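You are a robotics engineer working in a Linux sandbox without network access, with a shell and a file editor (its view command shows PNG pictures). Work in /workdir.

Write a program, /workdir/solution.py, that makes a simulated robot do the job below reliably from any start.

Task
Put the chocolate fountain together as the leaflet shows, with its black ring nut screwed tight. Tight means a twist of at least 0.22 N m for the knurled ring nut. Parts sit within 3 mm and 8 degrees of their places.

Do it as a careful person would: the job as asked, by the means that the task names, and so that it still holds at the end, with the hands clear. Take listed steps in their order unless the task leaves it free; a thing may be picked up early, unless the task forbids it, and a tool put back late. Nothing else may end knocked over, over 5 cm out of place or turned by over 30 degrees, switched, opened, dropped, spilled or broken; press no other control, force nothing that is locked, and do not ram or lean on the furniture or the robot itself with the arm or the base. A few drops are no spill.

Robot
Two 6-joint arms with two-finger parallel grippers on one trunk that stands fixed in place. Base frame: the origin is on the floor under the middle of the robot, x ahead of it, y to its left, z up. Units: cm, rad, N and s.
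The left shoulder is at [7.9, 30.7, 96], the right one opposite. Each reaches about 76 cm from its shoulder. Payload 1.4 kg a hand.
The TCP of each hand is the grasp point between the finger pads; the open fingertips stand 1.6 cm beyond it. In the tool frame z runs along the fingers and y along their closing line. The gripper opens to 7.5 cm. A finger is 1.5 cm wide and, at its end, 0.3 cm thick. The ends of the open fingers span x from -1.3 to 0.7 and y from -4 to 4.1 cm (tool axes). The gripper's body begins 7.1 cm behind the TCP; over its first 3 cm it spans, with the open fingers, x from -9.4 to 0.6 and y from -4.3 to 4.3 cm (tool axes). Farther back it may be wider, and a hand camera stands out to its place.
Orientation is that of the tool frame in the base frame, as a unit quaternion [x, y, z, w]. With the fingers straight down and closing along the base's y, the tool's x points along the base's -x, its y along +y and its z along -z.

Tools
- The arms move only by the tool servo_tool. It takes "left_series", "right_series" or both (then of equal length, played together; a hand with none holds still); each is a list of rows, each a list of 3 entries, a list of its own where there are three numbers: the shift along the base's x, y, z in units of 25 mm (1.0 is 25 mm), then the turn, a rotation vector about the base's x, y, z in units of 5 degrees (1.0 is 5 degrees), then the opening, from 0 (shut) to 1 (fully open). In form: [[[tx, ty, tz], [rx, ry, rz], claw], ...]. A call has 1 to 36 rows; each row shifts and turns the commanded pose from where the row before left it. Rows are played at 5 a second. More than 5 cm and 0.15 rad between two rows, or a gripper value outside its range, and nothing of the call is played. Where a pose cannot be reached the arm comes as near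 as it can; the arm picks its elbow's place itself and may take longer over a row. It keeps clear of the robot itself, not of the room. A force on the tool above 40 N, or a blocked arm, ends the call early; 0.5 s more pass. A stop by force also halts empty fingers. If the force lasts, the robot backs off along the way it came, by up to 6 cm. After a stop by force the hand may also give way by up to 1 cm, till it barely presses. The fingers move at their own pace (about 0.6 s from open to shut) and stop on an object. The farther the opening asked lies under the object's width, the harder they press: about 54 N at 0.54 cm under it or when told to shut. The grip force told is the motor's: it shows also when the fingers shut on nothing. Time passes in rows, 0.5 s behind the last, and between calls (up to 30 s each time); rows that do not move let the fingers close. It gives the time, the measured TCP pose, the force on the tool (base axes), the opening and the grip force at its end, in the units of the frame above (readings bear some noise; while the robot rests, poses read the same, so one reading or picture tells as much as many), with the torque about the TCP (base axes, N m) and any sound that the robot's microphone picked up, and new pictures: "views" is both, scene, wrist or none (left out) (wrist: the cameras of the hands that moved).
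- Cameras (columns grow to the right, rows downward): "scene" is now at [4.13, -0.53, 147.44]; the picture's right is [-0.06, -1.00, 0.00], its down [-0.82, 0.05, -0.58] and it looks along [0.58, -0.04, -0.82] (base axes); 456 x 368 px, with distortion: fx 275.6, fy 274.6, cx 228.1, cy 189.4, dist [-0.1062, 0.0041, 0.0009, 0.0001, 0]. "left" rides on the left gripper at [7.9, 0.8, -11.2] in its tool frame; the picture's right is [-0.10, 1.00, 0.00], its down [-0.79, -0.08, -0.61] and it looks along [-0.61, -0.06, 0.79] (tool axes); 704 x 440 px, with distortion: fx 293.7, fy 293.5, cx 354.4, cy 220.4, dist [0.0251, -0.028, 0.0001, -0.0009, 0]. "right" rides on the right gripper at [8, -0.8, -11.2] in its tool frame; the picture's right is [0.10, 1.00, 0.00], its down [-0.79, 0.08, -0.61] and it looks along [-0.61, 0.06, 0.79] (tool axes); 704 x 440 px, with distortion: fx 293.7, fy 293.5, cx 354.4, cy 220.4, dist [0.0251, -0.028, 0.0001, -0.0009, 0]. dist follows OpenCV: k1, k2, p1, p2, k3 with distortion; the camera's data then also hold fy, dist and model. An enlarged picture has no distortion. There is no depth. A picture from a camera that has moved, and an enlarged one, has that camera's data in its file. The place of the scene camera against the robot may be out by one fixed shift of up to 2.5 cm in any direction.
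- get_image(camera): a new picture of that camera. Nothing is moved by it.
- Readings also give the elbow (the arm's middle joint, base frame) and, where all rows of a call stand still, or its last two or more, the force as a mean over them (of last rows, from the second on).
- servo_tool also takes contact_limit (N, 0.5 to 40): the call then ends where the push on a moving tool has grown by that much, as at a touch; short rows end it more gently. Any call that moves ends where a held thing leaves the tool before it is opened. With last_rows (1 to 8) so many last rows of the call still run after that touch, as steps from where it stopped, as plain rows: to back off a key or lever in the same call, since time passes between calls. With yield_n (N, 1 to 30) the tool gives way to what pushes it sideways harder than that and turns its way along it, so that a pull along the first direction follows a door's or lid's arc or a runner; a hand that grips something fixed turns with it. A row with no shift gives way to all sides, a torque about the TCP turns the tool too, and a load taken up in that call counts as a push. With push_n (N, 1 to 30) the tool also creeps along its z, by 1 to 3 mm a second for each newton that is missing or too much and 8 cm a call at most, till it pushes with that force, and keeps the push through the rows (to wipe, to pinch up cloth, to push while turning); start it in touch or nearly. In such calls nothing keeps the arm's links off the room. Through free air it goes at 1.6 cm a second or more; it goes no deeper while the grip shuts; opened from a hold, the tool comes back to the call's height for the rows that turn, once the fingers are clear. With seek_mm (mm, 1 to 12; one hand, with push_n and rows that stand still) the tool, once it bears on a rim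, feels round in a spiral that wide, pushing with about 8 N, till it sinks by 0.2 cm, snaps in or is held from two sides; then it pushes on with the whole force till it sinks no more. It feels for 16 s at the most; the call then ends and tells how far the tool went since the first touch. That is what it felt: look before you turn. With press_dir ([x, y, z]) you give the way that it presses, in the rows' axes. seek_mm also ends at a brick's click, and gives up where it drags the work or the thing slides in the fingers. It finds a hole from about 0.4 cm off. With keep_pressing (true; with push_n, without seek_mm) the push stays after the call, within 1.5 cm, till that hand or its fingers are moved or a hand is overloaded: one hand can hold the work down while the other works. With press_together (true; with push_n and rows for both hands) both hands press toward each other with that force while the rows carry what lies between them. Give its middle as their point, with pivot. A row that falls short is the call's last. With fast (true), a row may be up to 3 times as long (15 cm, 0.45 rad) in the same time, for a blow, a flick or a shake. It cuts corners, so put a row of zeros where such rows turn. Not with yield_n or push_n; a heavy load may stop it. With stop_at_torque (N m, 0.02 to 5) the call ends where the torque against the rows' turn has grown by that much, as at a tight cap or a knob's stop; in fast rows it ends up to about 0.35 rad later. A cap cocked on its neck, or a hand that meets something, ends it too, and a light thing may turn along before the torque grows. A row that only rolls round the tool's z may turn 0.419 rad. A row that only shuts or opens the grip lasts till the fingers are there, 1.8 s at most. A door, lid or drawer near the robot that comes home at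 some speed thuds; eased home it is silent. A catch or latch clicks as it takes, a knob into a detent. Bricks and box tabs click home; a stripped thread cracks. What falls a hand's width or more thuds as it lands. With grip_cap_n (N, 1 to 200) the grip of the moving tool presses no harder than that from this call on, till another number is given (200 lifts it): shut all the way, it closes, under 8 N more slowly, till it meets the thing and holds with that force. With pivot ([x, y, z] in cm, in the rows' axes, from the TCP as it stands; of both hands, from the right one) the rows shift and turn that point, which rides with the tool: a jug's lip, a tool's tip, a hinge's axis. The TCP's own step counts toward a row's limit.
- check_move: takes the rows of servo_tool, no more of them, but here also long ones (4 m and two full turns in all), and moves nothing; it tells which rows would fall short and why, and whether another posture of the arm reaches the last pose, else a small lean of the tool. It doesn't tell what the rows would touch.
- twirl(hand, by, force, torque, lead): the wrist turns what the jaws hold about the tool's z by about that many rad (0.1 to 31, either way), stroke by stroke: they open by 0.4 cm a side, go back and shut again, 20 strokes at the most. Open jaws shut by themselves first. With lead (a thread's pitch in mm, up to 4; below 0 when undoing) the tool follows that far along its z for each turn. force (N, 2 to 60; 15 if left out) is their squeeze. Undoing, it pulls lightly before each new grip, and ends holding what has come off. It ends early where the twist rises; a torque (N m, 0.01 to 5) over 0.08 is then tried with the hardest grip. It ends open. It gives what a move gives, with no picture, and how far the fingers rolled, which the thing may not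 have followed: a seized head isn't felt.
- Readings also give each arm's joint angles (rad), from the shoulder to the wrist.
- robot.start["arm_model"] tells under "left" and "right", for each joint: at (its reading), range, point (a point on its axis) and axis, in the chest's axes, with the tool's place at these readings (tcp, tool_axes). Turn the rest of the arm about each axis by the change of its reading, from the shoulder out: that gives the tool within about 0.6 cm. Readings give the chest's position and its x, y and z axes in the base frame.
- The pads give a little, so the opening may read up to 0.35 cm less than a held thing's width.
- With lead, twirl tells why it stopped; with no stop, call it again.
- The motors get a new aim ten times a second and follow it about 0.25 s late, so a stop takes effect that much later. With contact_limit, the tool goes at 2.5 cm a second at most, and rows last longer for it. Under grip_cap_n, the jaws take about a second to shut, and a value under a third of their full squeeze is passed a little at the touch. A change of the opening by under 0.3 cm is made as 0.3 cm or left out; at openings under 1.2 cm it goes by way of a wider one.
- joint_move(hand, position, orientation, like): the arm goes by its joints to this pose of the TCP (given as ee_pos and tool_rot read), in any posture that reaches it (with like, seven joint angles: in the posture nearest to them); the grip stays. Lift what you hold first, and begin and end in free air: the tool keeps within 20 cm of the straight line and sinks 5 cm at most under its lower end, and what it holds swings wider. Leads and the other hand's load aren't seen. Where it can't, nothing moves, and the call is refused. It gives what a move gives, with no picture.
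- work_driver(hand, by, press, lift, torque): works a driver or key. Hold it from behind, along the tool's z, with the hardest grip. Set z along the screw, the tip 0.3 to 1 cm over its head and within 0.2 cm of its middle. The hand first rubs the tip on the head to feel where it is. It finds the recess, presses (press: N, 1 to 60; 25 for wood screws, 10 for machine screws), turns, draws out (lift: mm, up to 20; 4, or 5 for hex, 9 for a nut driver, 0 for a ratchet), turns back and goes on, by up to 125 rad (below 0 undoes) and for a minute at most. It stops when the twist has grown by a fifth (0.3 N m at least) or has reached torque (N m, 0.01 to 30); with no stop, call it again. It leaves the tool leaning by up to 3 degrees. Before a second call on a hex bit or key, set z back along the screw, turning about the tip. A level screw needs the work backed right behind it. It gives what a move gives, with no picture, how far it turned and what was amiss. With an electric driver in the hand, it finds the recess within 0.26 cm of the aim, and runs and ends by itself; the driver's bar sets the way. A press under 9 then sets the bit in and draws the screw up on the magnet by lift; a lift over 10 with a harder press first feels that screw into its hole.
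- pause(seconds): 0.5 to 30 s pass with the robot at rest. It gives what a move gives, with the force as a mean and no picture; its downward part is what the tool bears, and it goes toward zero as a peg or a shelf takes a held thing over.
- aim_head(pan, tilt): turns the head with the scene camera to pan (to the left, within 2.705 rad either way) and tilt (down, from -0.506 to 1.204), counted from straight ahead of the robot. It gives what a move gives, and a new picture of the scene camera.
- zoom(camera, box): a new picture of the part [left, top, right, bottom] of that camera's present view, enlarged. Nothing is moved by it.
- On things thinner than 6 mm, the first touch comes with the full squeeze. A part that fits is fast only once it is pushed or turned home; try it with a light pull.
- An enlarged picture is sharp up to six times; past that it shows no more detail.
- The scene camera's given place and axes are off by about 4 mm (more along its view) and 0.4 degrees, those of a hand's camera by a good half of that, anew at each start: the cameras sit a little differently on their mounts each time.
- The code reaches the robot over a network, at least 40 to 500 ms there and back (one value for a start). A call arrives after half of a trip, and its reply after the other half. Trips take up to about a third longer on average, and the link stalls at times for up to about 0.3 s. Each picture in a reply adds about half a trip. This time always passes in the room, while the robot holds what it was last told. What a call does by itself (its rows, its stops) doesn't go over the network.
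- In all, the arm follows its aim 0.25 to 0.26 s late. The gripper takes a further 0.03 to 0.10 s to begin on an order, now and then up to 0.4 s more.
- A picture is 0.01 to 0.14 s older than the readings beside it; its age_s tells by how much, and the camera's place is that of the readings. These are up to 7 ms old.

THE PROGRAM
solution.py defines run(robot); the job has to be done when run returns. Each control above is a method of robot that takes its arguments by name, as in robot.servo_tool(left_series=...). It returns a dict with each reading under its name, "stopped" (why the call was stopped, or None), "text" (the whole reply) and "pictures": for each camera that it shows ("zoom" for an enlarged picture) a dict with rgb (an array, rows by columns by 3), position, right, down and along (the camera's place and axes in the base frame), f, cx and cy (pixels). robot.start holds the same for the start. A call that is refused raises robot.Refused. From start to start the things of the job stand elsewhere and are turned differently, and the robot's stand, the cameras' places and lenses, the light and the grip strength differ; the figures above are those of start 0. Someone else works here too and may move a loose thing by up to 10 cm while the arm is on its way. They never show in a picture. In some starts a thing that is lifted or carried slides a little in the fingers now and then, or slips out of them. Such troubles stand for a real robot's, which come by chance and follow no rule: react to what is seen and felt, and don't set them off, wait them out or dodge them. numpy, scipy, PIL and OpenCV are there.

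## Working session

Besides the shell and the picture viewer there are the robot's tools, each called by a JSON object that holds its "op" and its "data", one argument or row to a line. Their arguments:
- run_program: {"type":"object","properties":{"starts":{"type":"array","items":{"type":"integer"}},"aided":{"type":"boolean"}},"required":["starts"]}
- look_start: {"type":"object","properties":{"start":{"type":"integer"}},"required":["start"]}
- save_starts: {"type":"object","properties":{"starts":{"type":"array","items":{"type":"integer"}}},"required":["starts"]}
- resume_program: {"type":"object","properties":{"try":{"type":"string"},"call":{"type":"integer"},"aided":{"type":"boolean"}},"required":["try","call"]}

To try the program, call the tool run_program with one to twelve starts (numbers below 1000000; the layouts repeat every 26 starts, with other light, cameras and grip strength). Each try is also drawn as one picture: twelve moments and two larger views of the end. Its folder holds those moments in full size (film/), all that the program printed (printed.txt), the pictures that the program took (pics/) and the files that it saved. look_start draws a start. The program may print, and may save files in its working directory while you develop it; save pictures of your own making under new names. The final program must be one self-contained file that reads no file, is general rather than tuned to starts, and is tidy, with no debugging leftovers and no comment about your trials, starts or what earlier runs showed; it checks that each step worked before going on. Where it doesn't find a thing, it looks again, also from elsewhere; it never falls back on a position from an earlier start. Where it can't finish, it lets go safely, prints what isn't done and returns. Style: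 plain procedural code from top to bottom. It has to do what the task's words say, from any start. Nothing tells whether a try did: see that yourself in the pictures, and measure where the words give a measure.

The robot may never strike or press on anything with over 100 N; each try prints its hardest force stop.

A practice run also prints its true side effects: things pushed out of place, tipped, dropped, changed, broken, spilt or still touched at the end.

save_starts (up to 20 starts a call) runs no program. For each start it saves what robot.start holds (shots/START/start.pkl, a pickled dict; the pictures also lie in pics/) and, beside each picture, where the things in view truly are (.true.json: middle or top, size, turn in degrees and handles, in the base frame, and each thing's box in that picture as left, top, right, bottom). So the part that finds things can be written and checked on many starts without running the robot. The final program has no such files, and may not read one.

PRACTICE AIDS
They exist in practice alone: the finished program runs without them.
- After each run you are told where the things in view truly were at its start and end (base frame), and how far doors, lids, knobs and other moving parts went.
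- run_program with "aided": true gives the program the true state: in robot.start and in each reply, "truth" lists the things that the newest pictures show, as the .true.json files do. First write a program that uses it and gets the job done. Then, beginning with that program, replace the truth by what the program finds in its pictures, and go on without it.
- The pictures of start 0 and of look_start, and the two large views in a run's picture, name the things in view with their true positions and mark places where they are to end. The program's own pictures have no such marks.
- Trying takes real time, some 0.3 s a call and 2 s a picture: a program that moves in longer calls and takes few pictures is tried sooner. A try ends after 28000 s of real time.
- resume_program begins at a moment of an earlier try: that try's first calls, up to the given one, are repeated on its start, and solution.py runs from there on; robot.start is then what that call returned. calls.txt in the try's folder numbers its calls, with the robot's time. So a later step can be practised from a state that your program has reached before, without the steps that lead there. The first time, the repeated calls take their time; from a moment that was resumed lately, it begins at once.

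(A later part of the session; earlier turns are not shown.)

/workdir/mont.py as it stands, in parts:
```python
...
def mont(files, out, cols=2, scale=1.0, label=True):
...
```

```bash
cd /workdir; cat kin.py; cat dev.py; cat solution.py; cat t9.py; cat mont.py
```

```text
import numpy as np
from scipy.spatial.transform import Rotation as Rot

def rotv(v):
    return Rot.from_rotvec(np.asarray(v, float)).as_matrix()
def logr(R):
    return Rot.from_matrix(R).as_rotvec()
def tool_R(psi, th, roll=0.0):
    R0 = np.array([[-1., 0, 0], [0, 1, 0], [0, 0, -1]])
    return rotv([0, 0, psi]) @ rotv([0, -th, 0]) @ R0 @ rotv([0, 0, roll])
def fk(model, q, chest=np.array([0, 0, 96.])):
    R = np.eye(3); t = np.zeros(3); pts = []; axes = []
    for i in range(7):
        a = np.array(model["axis"][i]); p = np.array(model["point"][i])
        pts.append(R @ p + t + chest); axes.append(R @ a)
        if np.linalg.norm(a) < .5: continue
        Ri = rotv(a / np.linalg.norm(a) * (q[i] - model["at"][i]))
        t = t + R @ (p - Ri @ p); R = R @ Ri
    return R @ np.array(model["tcp"]) + t + chest, R @ np.array(model["tool_axes"]).T, np.array(pts), np.array(axes)
L1, L2, L3, L4, OFF = 26.4, 25.22, 7.4, 16.64, 4.39
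def ik(hand, p, R):
    s = 1 if hand == "left" else -1
    w6 = p - L4 * R[:, 2] - OFF * R[:, 0] - np.array([6., 30 * s, 96.])
    a = np.arctan2(w6[1], w6[0])
    e = np.array([np.cos(a), np.sin(a), 0]); n = np.array([-e[1], e[0], 0])
    z = R[:, 2]
    pitch = np.arctan2(z @ e, z[2]) % (2 * np.pi)
    yaw = np.arcsin(np.clip(z @ n, -1, 1))
    r = np.hypot(w6[0], w6[1]) - 2.0 - L3 * np.sin(pitch); h = w6[2] - L3 * np.cos(pitch)
    d = np.hypot(r, h)
    c = np.clip((d * d - L1 ** 2 - L2 ** 2) / (2 * L1 * L2), -1, 1)
    el = np.arccos(c)
    q2 = np.arctan2(r, h) - np.arctan2(L2 * np.sin(el), L1 + L2 * np.cos(el))
    q4 = el + 0.2404
    q5 = pitch - q2 - q4
    x0 = np.cos(pitch) * e - np.sin(pitch) * np.array([0, 0, 1.])
    q7 = np.arctan2(R[:, 0] @ np.cross(z, x0), R[:, 0] @ x0)
    return np.array([-s * a, q2, 0, q4, q5, np.pi / 2 + s * yaw, -s * q7]), d
if __name__ == "__main__":
    import pickle
    for s in range(6):
        st = pickle.load(open(f"shots/{s}/start.pkl", "rb"))
        for h in ("left", "right"):
            p = np.array(st[h + "_ee_pos"]); R = Rot.from_quat(st[h + "_tool_rot"]).as_matrix()
            print(h, np.round(ik(h, p, R)[0], 3), st[h + "_joint angles"])
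    rng = np.random.default_rng(0)
    for h in ("left", "right"):
        for k in range(3):
            q = np.array([0.3, .5, 0, 1.2, .6, 1.5, .2]) + rng.uniform(-.5, .5, 7); q[2] = 0
            p, R, _, _ = fk(st["arm_model"][h], q)
            print(h, np.round(ik(h, p, R)[0] - q, 3))
import sys, pickle, time, os
import numpy as np, cv2
from kin import *
class Dev:
    def __init__(s, robot):
        s.robot = robot; st = robot.start; s.last = st; s.log = [("start", st)]
        s.cmd = {h: [np.array(st[h + "_ee_pos"]), Rot.from_quat(st[h + "_tool_rot"]).as_matrix(), st[h+"_grip_width"]/7.5] for h in ("left", "right")}
    def pose(s, h):
        return np.array(s.last[h + "_ee_pos"]), Rot.from_quat(s.last[h + "_tool_rot"]).as_matrix()
    def rep(s, tag, h):
        r = s.last; p, R = s.pose(h)
        print(tag, h[0], r["time_s"], "p", p, "err", np.round(p - s.cmd[h][0], 2), "rot", np.round(np.degrees(logr(R @ s.cmd[h][1].T)), 1), "F", r[h + "_contact_force"], "w", r[h+"_grip_width"], r["stopped"] or "")
    def go(s, h, p=None, R=None, claw=None, n=None, views="none", tag="go", still=0, quiet=False, **kw):
        p = s.cmd[h][0] if p is None else np.array(p, float); R = s.cmd[h][1] if R is None else R
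        claw = min(1, s.cmd[h][2]) if claw is None else claw
        d = p - s.cmd[h][0]; w = logr(R @ s.cmd[h][1].T)
        n = n or int(max(1, np.ceil(np.linalg.norm(d) / 3), np.ceil(np.linalg.norm(w) / .12)))
        rows = [[list(d / n / 2.5), list(np.degrees(w) / n / 5), claw]] * n + [[[0,0,0],[0,0,0],claw]]*still
        s.last = s.robot.servo_tool(**{h + "_series": rows}, views=views, **kw)
        s.cmd[h] = [p, R, claw]
        if not quiet: s.rep(tag, h)
        s.log.append((tag, s.last))
        return s.last
    def img(s, cam, tag="img"):
        r = s.robot.get_image(camera=cam); s.log.append((tag, dict(s.last, **r))); return r["pictures"][cam]
    def zoom(s, cam, box, tag="zoom"):
        r = s.robot.zoom(camera=cam, box=[int(round(b)) for b in box]); s.log.append((tag, dict(s.last, **r))); return r["pictures"]["zoom"]
    def save(s):
        pickle.dump(s.log, open("log.pkl", "wb"))
def proj(c, P):
    d = np.atleast_2d(P) - c["position"]
    x = d @ c["right"] / (d @ c["along"]); y = d @ c["down"] / (d @ c["along"])
    if "dist" in c:
        k1, k2, p1, p2, k3 = c["dist"]; r2 = x * x + y * y; g = 1 + k1 * r2 + k2 * r2 * r2
        x, y = x * g + 2 * p1 * x * y + p2 * (r2 + 2 * x * x), y * g + p1 * (r2 + 2 * y * y) + 2 * p2 * x * y
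    return np.c_[c["f"] * x + c["cx"], c.get("fy", c["f"]) * y + c["cy"]]
CAM = {"left": np.array([7.9, .8, -11.2]), "right": np.array([8, -.8, -11.2])}

def plan(h, p0, R0, p1, R1):
    """joint-space interpolation, as list of poses"""
    q0, d0 = ik(h, p0, R0); q1, d1 = ik(h, p1, R1)
    n = int(max(1, np.ceil(np.linalg.norm(p1 - p0) / 2.5), np.ceil(np.abs(q1 - q0).max() / .1), np.ceil(np.linalg.norm(logr(R1 @ R0.T)) / .1)))
    return [fk2(h, q0 + (q1 - q0) * (i + 1) / n) for i in range(n - 1)] + [(p1, R1)]
def fk2(h, q):
    s = 1 if h == "left" else -1
    a = -s * q[0]; e = np.array([np.cos(a), np.sin(a), 0]); n = np.array([-e[1], e[0], 0]); up = np.array([0, 0, 1.])
    dr = lambda t: np.sin(t) * e + np.cos(t) * up
    pitch = q[1] + q[3] + q[4]; yaw = s * (q[5] - np.pi / 2)
    w6 = np.array([6., 30 * s, 96.]) + 2 * e + L1 * dr(q[1]) + L2 * dr(q[1] + q[3] - .2404) + L3 * dr(pitch)
    z = np.cos(yaw) * dr(pitch) + np.sin(yaw) * n
    x = rotv(-s * q[6] * z) @ dr(pitch + np.pi / 2)
    return w6 + L4 * z + OFF * x, np.column_stack([x, np.cross(z, x), z])
def jgo(D, h, p, R, claw=None, views="none", tag="go", still=0):
    p = np.array(p, float); claw = min(1, D.cmd[h][2]) if claw is None else claw
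    rows = []; a, A = D.cmd[h][:2]
    for b, B in plan(h, a, A, p, R):
        rows.append([list((b - a) / 2.5), list(np.degrees(logr(B @ A.T)) / 5), claw]); a, A = b, B
    rows += [[[0,0,0],[0,0,0],claw]] * still
    for i in range(0, len(rows), 36):
        D.last = D.robot.servo_tool(**{h + "_series": rows[i:i + 36]}, views=views)
        if "out of reach" in D.last["text"] or D.last["stopped"]: print([l for l in D.last["text"].split("\n") if "reach" in l], D.last["stopped"])
    D.cmd[h] = [p, R, claw]; D.log.append((tag, D.last))
    return D.last
import sys
sys.path.insert(0, "/workdir")
from dev import *
def run(robot):
    D = Dev(robot)
    jgo(D, "left", [20, 45, 104], tool_R(.8, .4))
    jgo(D, "right", [34, 3, 106], tool_R(1.1, 1.2), still=3)
    c = D.img("scene", "scene")
    u, v = proj(c, D.pose("right")[0] - 8 * D.pose("right")[1][:, 2])[0]
    D.zoom("scene", [u - 110, v - 90, u + 110, v + 90], "hand side")
    D.img("right", "w1")
    for w in (.55, 0):
        D.go("right", claw=w, still=4); D.img("right", "w%.2f" % w)
    jgo(D, "right", [34, 3, 100], tool_R(0, .6), claw=1, still=3)
    c = D.img("scene", "scene")
    u, v = proj(c, D.pose("right")[0] - 8 * D.pose("right")[1][:, 2])[0]
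    D.zoom("scene", [u - 110, v - 90, u + 110, v + 90], "hand back")
    jgo(D, "right", [38, -8, 102], tool_R(0, .6), still=3)
    jgo(D, "left", [31, 10, 108], tool_R(-1.4, .9), still=3)
    D.img("left", "other")
    D.save()
import pickle,time
exec(open("src/a_head.py").read()+open("src/c_vision.py").read())
from mont import mont
from scipy.optimize import minimize
F=pickle.load(open("tmp/fits0.pkl","rb"))
def over(m,scale=None,others={}):
    v=m["view"]; P,uv,n=visible_edges(m["name"],m["pose"],v,others,6)
    lo=np.maximum(uv.min(0)-15,0); hi=uv.max(0)+15; s=min(400/(hi-lo)[0],520/(hi-lo)[1])
    im=cv2.resize((255*(v["rgb"]/255)**.7).astype(np.uint8),None,fx=s,fy=s,interpolation=cv2.INTER_CUBIC)
    for u in (uv+.5)*s-.5: cv2.circle(im,(int(u[0]*16),int(u[1]*16)),14,(255,0,0),-1,cv2.LINE_AA,4)
    return im[int(lo[1]*s):int(hi[1]*s),int(lo[0]*s):int(hi[0]*s)]
M={"auger":[],"nut":[]}
for run,tag,n,scene,pic,f,r,t in F:
    if n not in M or not(scene or " zoom" in tag): continue
    v=make_view(pic); t0=time.time()
    p=f["pos"] if scene else np.array(t["centre"])-UP*t["size"][2]/2
    m=locate(n,(p,np.eye(3)),v,{},2.5,np.radians(t["tilt"]+(0 if scene else 5)),1.5,4,keep=5)
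    0 and print(run,tag,round(m["score"],2),np.round(m["pose"][0]-t["centre"]+UP*t["size"][2]/2,2),np.round(np.degrees(m["pose"][1][:2,2]),1),round(np.degrees(np.arctan2(m["pose"][1][1,0],m["pose"][1][0,0]))),t["yaw"],round(time.time()-t0,1))
    M[n].append(m)
def total(n):
    s=[]
    for i,m in enumerate(M[n]):
        s.append(refine(n,m["pose"],m["view"],{},[1,1,1,.1,.1,.3],(3,2,2)))
    return s
def tune(n,get,set_,step):
    x=get(); sc=[]
    for k in (-2,-1,0,1,2):
        set_(x+k*step); sc.append(np.mean([m["score"] for m in total(n)]))
    set_(x+(np.argmax(sc)-2)*step); M[n][:]=total(n); return round(get(),3),round(max(sc),3)
A=PROFILE["auger"]; N=PROFILE["nut"]
def setter(arr,idx):
    def f(x):
        for i in idx: arr[i]=x
    return (lambda: arr[idx[0]]),f
def setl(x): globals()["LOBE_DEPTH"]=x
for rep,k in enumerate((2,1,1,.5)):
    out={}
    for key,st in (("pitch",.015),("taper",.2),("end",.2),("thick",.03),):
        out[key]=tune("auger",lambda:FLIGHT[key],lambda x:FLIGHT.__setitem__(key,x),st*k)
    for key,idx,st in (("sr",[(1,0),(2,0)],.02),("sz",[(2,1)],.06),("r",[(3,0),(4,0)],.01),("tr",[(5,0)],.02)):
        out[key]=tune("auger",*setter(A,idx),st*k)
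    out["lobe"]=tune("nut",lambda:LOBE_DEPTH,setl,.003*k)
    for key,idx,st in (("ni",[(0,0),(4,0)],.02),("no",[(2,0),(3,0)],.02),("nc",[(0,1)],.04)):
        out[key]=tune("nut",*setter(N,idx),st*k)
print({k:(float(a),float(b)) for k,(a,b) in out.items()})
print(np.round([m["score"] for m in M["auger"]+M["nut"]],2)); print(np.round([np.degrees(np.arctan2(m["pose"][1][1,0],m["pose"][1][0,0])) for m in M["auger"]]))
mont([over(m) for m in M["auger"][1:6]],"tmp/a.png",5,.9)
import sys
from PIL import Image, ImageDraw
def mont(files, out, cols=2, scale=1.0, label=True):
    ims=[Image.open(f).convert("RGB") if isinstance(f,str) else Image.fromarray(f) for f in files]
    ims=[im.resize((int(im.width*scale),int(im.height*scale)),Image.LANCZOS) for im in ims]
    w=max(i.width for i in ims);h=max(i.height for i in ims)
    rows=(len(ims)+cols-1)//cols
    M=Image.new("RGB",(w*cols,h*rows))
    for k,im in enumerate(ims):
        M.paste(im,((k%cols)*w,(k//cols)*h))
        if label and isinstance(files[k],str):
            ImageDraw.Draw(M).text(((k%cols)*w+3,(k//cols)*h+3),"/".join(files[k].split("/")[-3:]),fill=(255,255,0))
    M.save(out)
if __name__=="__main__":
    mont(sys.argv[4:],sys.argv[1],int(sys.argv[2]),float(sys.argv[3]))
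```

```bash
cd /workdir; rm -f tmp/fits1.pkl tmp/fits2.pkl; ls start0/pics shots/0 shots/0/pics; python -c "
import pickle,json
st=pickle.load(open('shots/0/start.pkl','rb'))
print(st.keys()); print(st['text'][:1500])
for f in ['shots/0/pics/000_scene.true.json']:
    print(open(f).read()[:3000])
"; df -h /workdir | tail -1
```

```text
shots/0:
pics
start.pkl

shots/0/pics:
000_left.json
000_left.png
000_left.true.json
000_right.json
000_right.png
000_right.true.json
000_scene.json
000_scene.png
000_scene.true.json

start0/pics:
000_left.json
000_left.png
000_right.json
000_right.png
000_scene.json
000_scene.png
dict_keys(['stopped', 'text', 'time_s', 'left_ee_pos', 'left_tool_rot', 'left_contact_force', 'left_torque', 'left_grip_width', 'left_gripper_force', 'left_joint angles', 'left_elbow', 'right_ee_pos', 'right_tool_rot', 'right_contact_force', 'right_torque', 'right_grip_width', 'right_gripper_force', 'right_joint angles', 'right_elbow', 'chest position', 'chest axes', 'head pan, tilt', 'pictures', 'arm_model'])
time_s: 0.0
left_ee_pos: [29.86, 40.25, 98.12]
left_tool_rot: [-0.001, 1.0, 0.005, 0.0]
left_contact_force: [-0.5, -0.3, -0.5]
left_torque: [-0.01, 0.0, 0.0]
left_grip_width: 7.5
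left_gripper_force: 0.1
left_joint angles: [-0.342, 0.105, 0.0, 1.71, 1.323, 1.581, -0.34]
left_elbow: [10.51, 31.59, 122.31]
right_ee_pos: [29.26, -26.41, 98.36]
right_tool_rot: [0.0, 1.0, 0.002, 0.0]
right_contact_force: [0.2, 0.0, -0.3]
right_torque: [-0.02, 0.01, -0.01]
right_grip_width: 7.5
right_gripper_force: 0.1
right_joint angles: [0.127, 0.024, 0.0, 1.787, 1.33, 1.567, 0.126]
right_elbow: [8.6, -29.7, 122.4]
chest position: [0.02, -0.0, 96.0]
chest axes: [[1.0, 0.0, 0.0], [0.0, 1.0, 0.0], [0.0, 0.0, 1.0]]
head pan, tilt: [-0.061, 0.956]
{"time_s": 0.0, "things": [{"name": "fountain base", "centre": [45.9, -1.3, 78.3], "size": [14.8, 15.7, 8.6], "yaw": -111.0, "tilt": 0, "foot_top_z": [74.0, 82.6], "box": [199, 184, 251, 236]}, {"name": "fountain basin", "centre": [59.4, 28.8, 76.7], "size": [17.8, 17.8, 3.4], "yaw": -88.0, "tilt": 0, "foot_top_z": [75.0, 78.4], "box": [100, 155, 157, 202]}, {"name": "fountain auger", "centre": [57.4, -37.9, 82.8], "size": [2.6, 2.6, 15.7], "yaw": -86.0, "tilt": 0, "foot_top_z": [75.0, 90.7], "box": [337, 143, 352, 161]}, {"name": "fountain column", "centre": [77.2, -35.1, 82.1], "size": [4.3, 4.3, 16.2], "yaw": -124.0, "tilt": 0, "foot_top_z": [74.0, 90.2], "box": [306, 100, 328, 141]}, {"name": "large fountain tier", "centre": [63.4, -21.5, 77.1], "size": [12.4, 12.4, 4.2], "yaw": -3.0, "tilt": 0, "foot_top_z": [75.0, 79.2], "box": [264, 152, 301, 181]}, {"name": "medium fountain tier", "centre": [44.2, -26.1, 77.1], "size": [10.0, 10.0, 4.2], "yaw": 12.0, "tilt": 0, "foot_top_z": [75.0, 79.2], "box": [292, 199, 325, 229]}, {"name": "small fountain tier", "centre": [40.4, -41.6, 76.8], "size": [7.8, 7.8, 4.2], "yaw": 161.0, "tilt": 11, "foot_top_z": [73.7, 79.9], "box": [347, 209, 373, 234]}, {"name": "fountain crown", "centre":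 [44.8, 37.3, 76.6], "size": [5.6, 5.6, 3.2], "yaw": 21.0, "tilt": 0, "foot_top_z": [75.0, 78.2], "box": [83, 209, 104, 229]}, {"name": "knurled ring nut", "centre": [40.1, 20.8, 75.8], "size": [5.8, 5.8, 1.6], "yaw": 113.0, "tilt": 0, "foot_top_z": [75.0, 76.6], "box": [138, 223, 160, 244]}, {"name": "green peg board", "centre": [55.4, -30.5, 75.3], "size": [25.0, 30.0, 2.6], "yaw": -86.0, "tilt": 0, "foot_top_z": [74.0, 76.6], "box": [266, 147, 367, 231]}, {"name": "green draining board", "centre": [54.6, 28.7, 74.5], "size": [25.0, 30.0, 1.0], "yaw": -88.0, "tilt": 0, "foot_top_z": [74.0, 75.0], "box": [81, 157, 171, 243]}]}
/dev/vda        252G  1.7G   80G   3% /
```

View /workdir/start0/pics/000_scene.png

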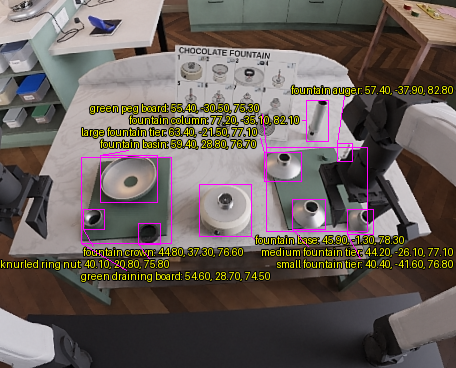

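```bash
cd /workdir; cat > lay.py <<'EOF'
import json,glob,pickle
import numpy as np
NAMES={"fountain base":"base","fountain basin":"basin","knurled ring nut":"nut","fountain auger":"auger","fountain column":"column","large fountain tier":"large tier","medium fountain tier":"medium tier","small fountain tier":"small tier","fountain crown":"crown"}
def things(s):
    d={}
    for f in glob.glob(f"/workdir/shots/{s}/pics/*.true.json"):
        for t in json.load(open(f))["things"]: d[NAMES.get(t["name"],t["name"])]=t
    return d
if __name__=="__main__":
    for s in range(13):
        d=things(s)
        print(s," ".join("%s(%.0f,%.0f%s)"%(n[:3],d[n]["centre"][0],d[n]["centre"][1],(",t%d"%d[n]["tilt"]) if d[n]["tilt"] else "") if n in d else n[:3]+"?" for n in NAMES.values()), "yaw",d["base"]["yaw"], [k for k in d if k not in NAMES.values() and "green" not in k])
EOF
python lay.py; ls runs/*/pics | head -60
```

```text
0 bas(46,-1) bas(59,29) nut(40,21) aug(57,-38) col(77,-35) lar(63,-22) med(44,-26) sma(40,-42,t11) cro(45,37) yaw -111.0 []
1 bas(49,19) bas(49,45) nut(34,33) aug(46,-20) col(62,-13) lar(53,-0) med(34,-3) sma(33,-21) cro(32,54) yaw 3.0 []
2 bas(49,10) bas(60,36) nut(43,33) aug(57,-29) col(70,-24) lar(67,-12,t1) med(46,-10) sma(39,-28,t13) cro(41,45) yaw -61.0 []
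3 bas(34,7) bas(47,31) nut(27,26) aug(43,-34) col(58,-7) lar(54,-28) med(28,-15,t8) sma(31,-33) cro(29,47,t16) yaw 117.0 []
4 bas(41,-2) bas(45,19) nut(26,18,t13) aug(42,-35) col(61,-34) lar(53,-21) med(27,-22) sma(30,-40,t13) cro(30,39) yaw -104.0 []
5 bas(36,16) bas(47,46) nut(27,36,t19) aug(43,-20) col(59,-7) lar(49,-8) med(29,1,t8) sma(34,-23) cro(25,50,t17) yaw 84.0 []
6 bas(40,-2) bas(51,32) nut(32,17,t13) aug(48,-35) col(74,-28) lar(62,-14,t5) med(47,-19) sma(40,-31) cro(33,32) yaw -61.0 []
7 bas(50,20) bas(60,47) nut(41,40) aug(56,-13) col(65,-13) lar(66,-1) med(40,2,t5) sma(41,-11) cro(40,62,t15) yaw -14.0 []
8 bas(49,6) bas(53,42) nut(30,29,t17) aug(45,-29) col(58,-29) lar(59,-10,t6) med(31,-10,t10) sma(37,-32) cro(34,44,t17) yaw 88.0 []
9 bas(44,12) bas(47,38) nut(25,34,t15) aug(43,-25) col(62,-18) lar(49,-8) med(34,-13) sma(27,-32,t9) cro(32,51) yaw 37.0 ['leaflet']
10 bas(51,18) bas(55,54) nut(57,38) aug(52,-18) col(72,-21) lar(65,-2,t7) med(39,-6) sma(36,-19) cro(40,44) yaw -14.0 []
11 bas(56,14) bas(58,38) nut(38,38) aug(51,-20) col(77,-18) lar(64,-7) med(37,-1,t9) sma(42,-17) cro(44,56,t21) yaw 92.0 []
12 bas(45,12) bas(51,38) nut(30,29,t17) aug(46,-23) col(67,-20) lar(59,-7,t8) med(32,-23) sma(55,-30,t12) cro(30,47) yaw 60.0 []
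runs/002_start0/pics:
000_left.json
000_left.png
000_right.json
000_right.png
000_scene.json
000_scene.png
001_zoom.json
001_zoom.png
002_zoom.json
002_zoom.png
003_zoom.json
003_zoom.png
004_zoom.json
004_zoom.png
005_zoom.json
005_zoom.png
006_zoom.json
006_zoom.png
007_zoom.json
007_zoom.png
008_zoom.json
008_zoom.png
009_zoom.json
009_zoom.png

runs/003_start0/pics:
000_left.json
000_left.png
000_right.json
000_right.png
000_scene.json
000_scene.png
046_right.json
046_right.png
046_scene.json
046_scene.png

runs/004_start0/pics:
000_left.json
000_left.png
000_right.json
000_right.png
000_scene.json
000_scene.png
004_scene.json
004_scene.png
005_zoom.json
005_zoom.png
006_zoom.json
006_zoom.png
007_zoom.json
007_zoom.png
008_zoom.json
008_zoom.png
009_zoom.json
009_zoom.png
010_zoom.json
010_zoom.png
011_zoom.json
```

```bash
cd /workdir; python - <<'EOF'
from mont import mont
import pickle
L=pickle.load(open("runs/004_start0/log.pkl","rb"))
print([t for t,_ in L])
L=pickle.load(open("runs/005_start6/log.pkl","rb"))
print([t for t,_ in L])
mont(["runs/004_start0/pics/004_scene.png"]+["runs/004_start0/pics/%03d_zoom.png"%i for i in range(5,13)],"tmp/a.png",3,1.0)
EOF
```

```text
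['start', 'go', 'go', 'scene', 'fountain base', 'fountain basin', 'fountain auger', 'fountain column', 'large fountain tier', 'medium fountain tier', 'small fountain tier', 'fountain crown', 'knurled ring nut', 'go', 'go', 'go', 'base top', 'base top zoom', 'go', 'go', 'go', 'base side', 'base side zoom', 'go', 'go', 'go', 'medium side', 'medium side zoom', 'go', 'go', 'go', 'medium top', 'medium top zoom', 'go', 'go', 'go', 'auger side', 'auger side zoom', 'go', 'go', 'go', 'go', 'go', 'nut top', 'nut top zoom', 'go', 'go', 'go', 'crown top', 'crown top zoom', 'go', 'go', 'go', 'crown side', 'crown side zoom', 'go', 'go', 'go', 'basin', 'basin zoom', 'go', 'go', 'go', 'base side left', 'base side left zoom']
['start', 'go', 'go', 'scene', 'fountain base', 'fountain basin', 'fountain auger', 'fountain column', 'large fountain tier', 'medium fountain tier', 'small fountain tier', 'fountain crown', 'knurled ring nut', 'go', 'base', 'base zoom', 'go', 'base', 'base zoom', 'go', 'go', 'base', 'go', 'base', 'go', 'base', 'go', 'base', 'go', 'base', 'go', 'large', 'large zoom', 'go', 'go', 'medium', 'medium zoom', 'go', 'go', 'medium', 'medium zoom', 'go', 'go', 'small', 'small zoom', 'go', 'go', 'auger', 'auger zoom', 'go', 'auger', 'auger zoom', 'go', 'go', 'go', 'go', 'base', 'base zoom', 'go', 'base', 'base zoom', 'go', 'go', 'base', 'go', 'base', 'go', 'base', 'go', 'base', 'go', 'base', 'go', 'nut', 'nut zoom', 'go', 'go', 'nut', 'nut zoom', 'go', 'go', 'crown', 'crown zoom', 'go', 'go', 'basin', 'basin zoom', 'go', 'go', 'basin', 'basin zoom']
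```

View /workdir/tmp/a.png

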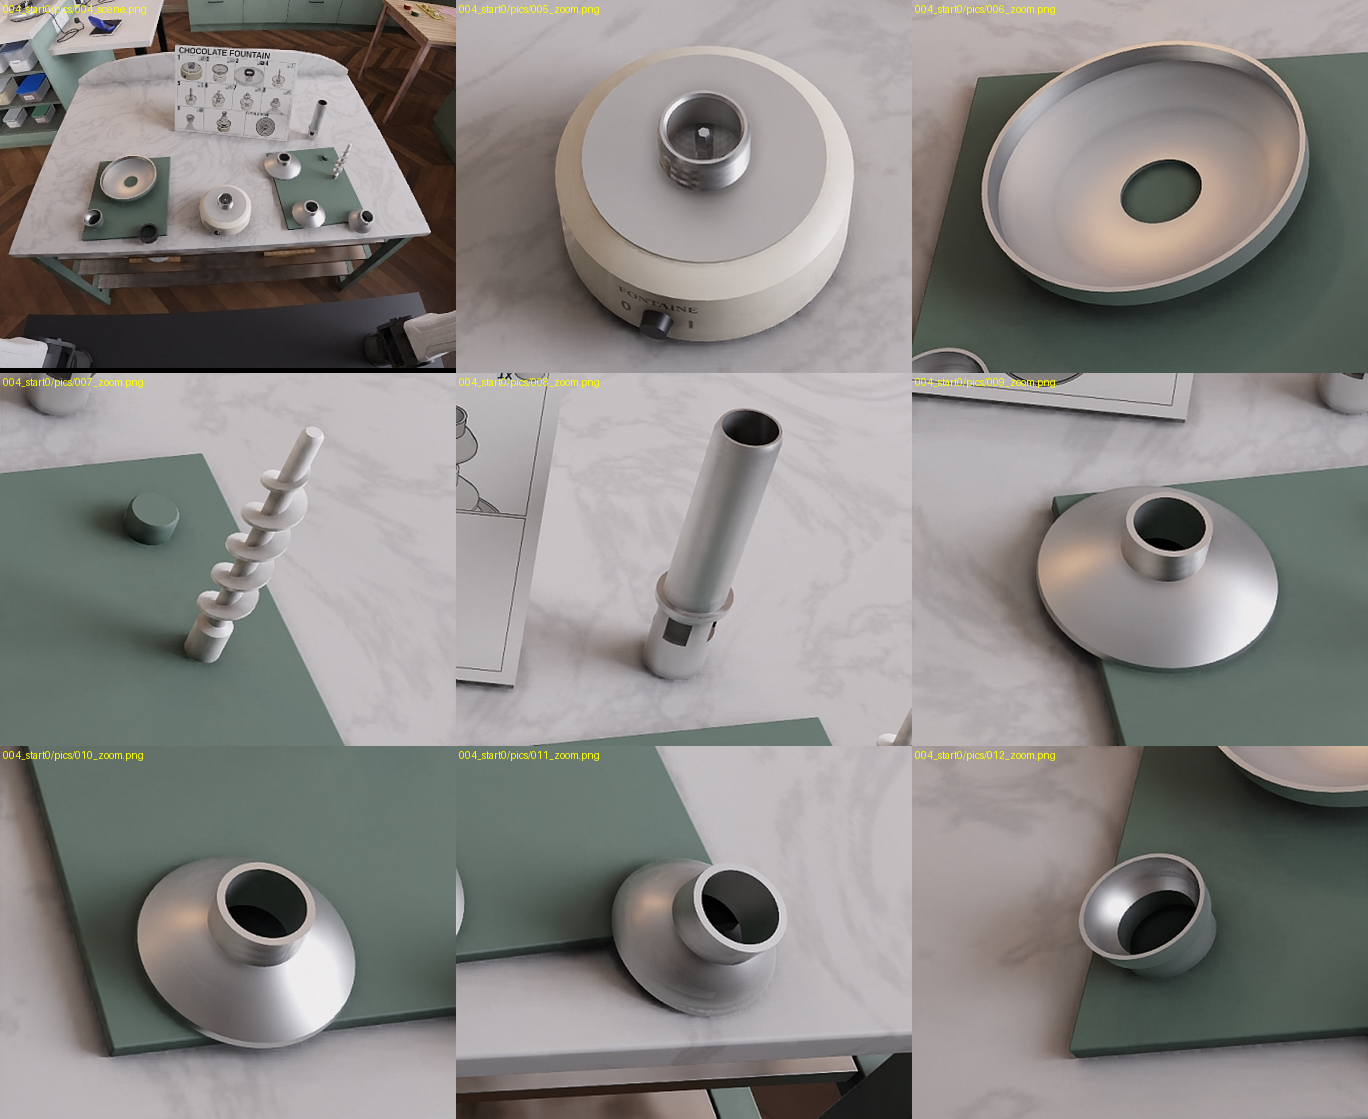

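```bash
cd /workdir; python - <<'EOF'
import pickle,numpy as np
L=pickle.load(open("runs/004_start0/log.pkl","rb"))
for t,r in L[15:18]:
    print(t,r.get("right_ee_pos"),r.get("right_tool_rot"),r.get("right_joint angles"))
    for k,p in r["pictures"].items():
        print("  ",k,{a:(np.array(b).tolist() if a!="rgb" else b.shape) for a,b in p.items()})
print(L[15][1]["text"])
EOF
```

```text
go [40.55, -7.99, 90.32] [-0.182, 0.982, 0.001, 0.056] [0.562, 0.635, 0.0, 1.278, 1.124, 1.611, 0.195]
base top [40.55, -7.99, 90.32] [-0.182, 0.982, 0.001, 0.056] [0.562, 0.635, 0.0, 1.278, 1.124, 1.611, 0.195]
   right {'position': [32.24, -11.91, 100.55], 'right': [-0.4463, 0.8944, -0.0295], 'down': [0.6355, 0.34, 0.6933], 'along': [0.6301, 0.2907, -0.7201], 'f': 293.7, 'cx': 354.4, 'cy': 220.4, 'fy': 293.5, 'dist': [0.0251, -0.028, 0.0001, -0.0009, 0.0], 'model': 'radial', 'age_s': 0.03, 'rgb': (440, 704, 3)}
base top zoom [40.55, -7.99, 90.32] [-0.182, 0.982, 0.001, 0.056] [0.562, 0.635, 0.0, 1.278, 1.124, 1.611, 0.195]
   zoom {'position': [32.24, -11.91, 100.55], 'right': [-0.4463, 0.8944, -0.0295], 'down': [0.6355, 0.34, 0.6933], 'along': [0.6301, 0.2907, -0.7201], 'f': 883.1, 'cx': 215.3, 'cy': 256.4, 'age_s': 0.026, 'rgb': (442, 704, 3)}
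time_s: 14.8
left_ee_pos: [10.05, 54.84, 101.91]
left_tool_rot: [-0.6, 0.794, 0.06, 0.077]
left_contact_force: [0.5, -1.1, -1.6]
left_mean force: [-0.08, -0.54, -0.74]
left_torque: [0.01, -0.01, -0.02]
left_grip_width: 7.5
left_gripper_force: 0.1
left_joint angles: [-1.403, -0.079, 0.0, 1.73, 1.297, 1.552, -0.106]
left_elbow: [6.01, 29.9, 122.31]
right_ee_pos: [40.55, -7.99, 90.32]
right_tool_rot: [-0.182, 0.982, 0.001, 0.056]
right_contact_force: [0.7, 0.5, -0.1]
right_mean force: [1.88, 1.27, 0.73]
right_torque: [-0.01, -0.01, -0.04]
right_grip_width: 7.5
right_gripper_force: 0.1
right_joint angles: [0.562, 0.635, 0.0, 1.278, 1.124, 1.611, 0.195]
right_elbow: [20.9, -20.59, 117.31]
right joints allow a turn about the tool's z of: [1.92, -2.269]
chest position: [0.02, -0.0, 96.0]
chest axes: [[1.0, 0.0, 0.0], [0.0, 1.0, 0.0], [0.0, 0.0, 1.0]]
head pan, tilt: [-0.061, 0.956]
```

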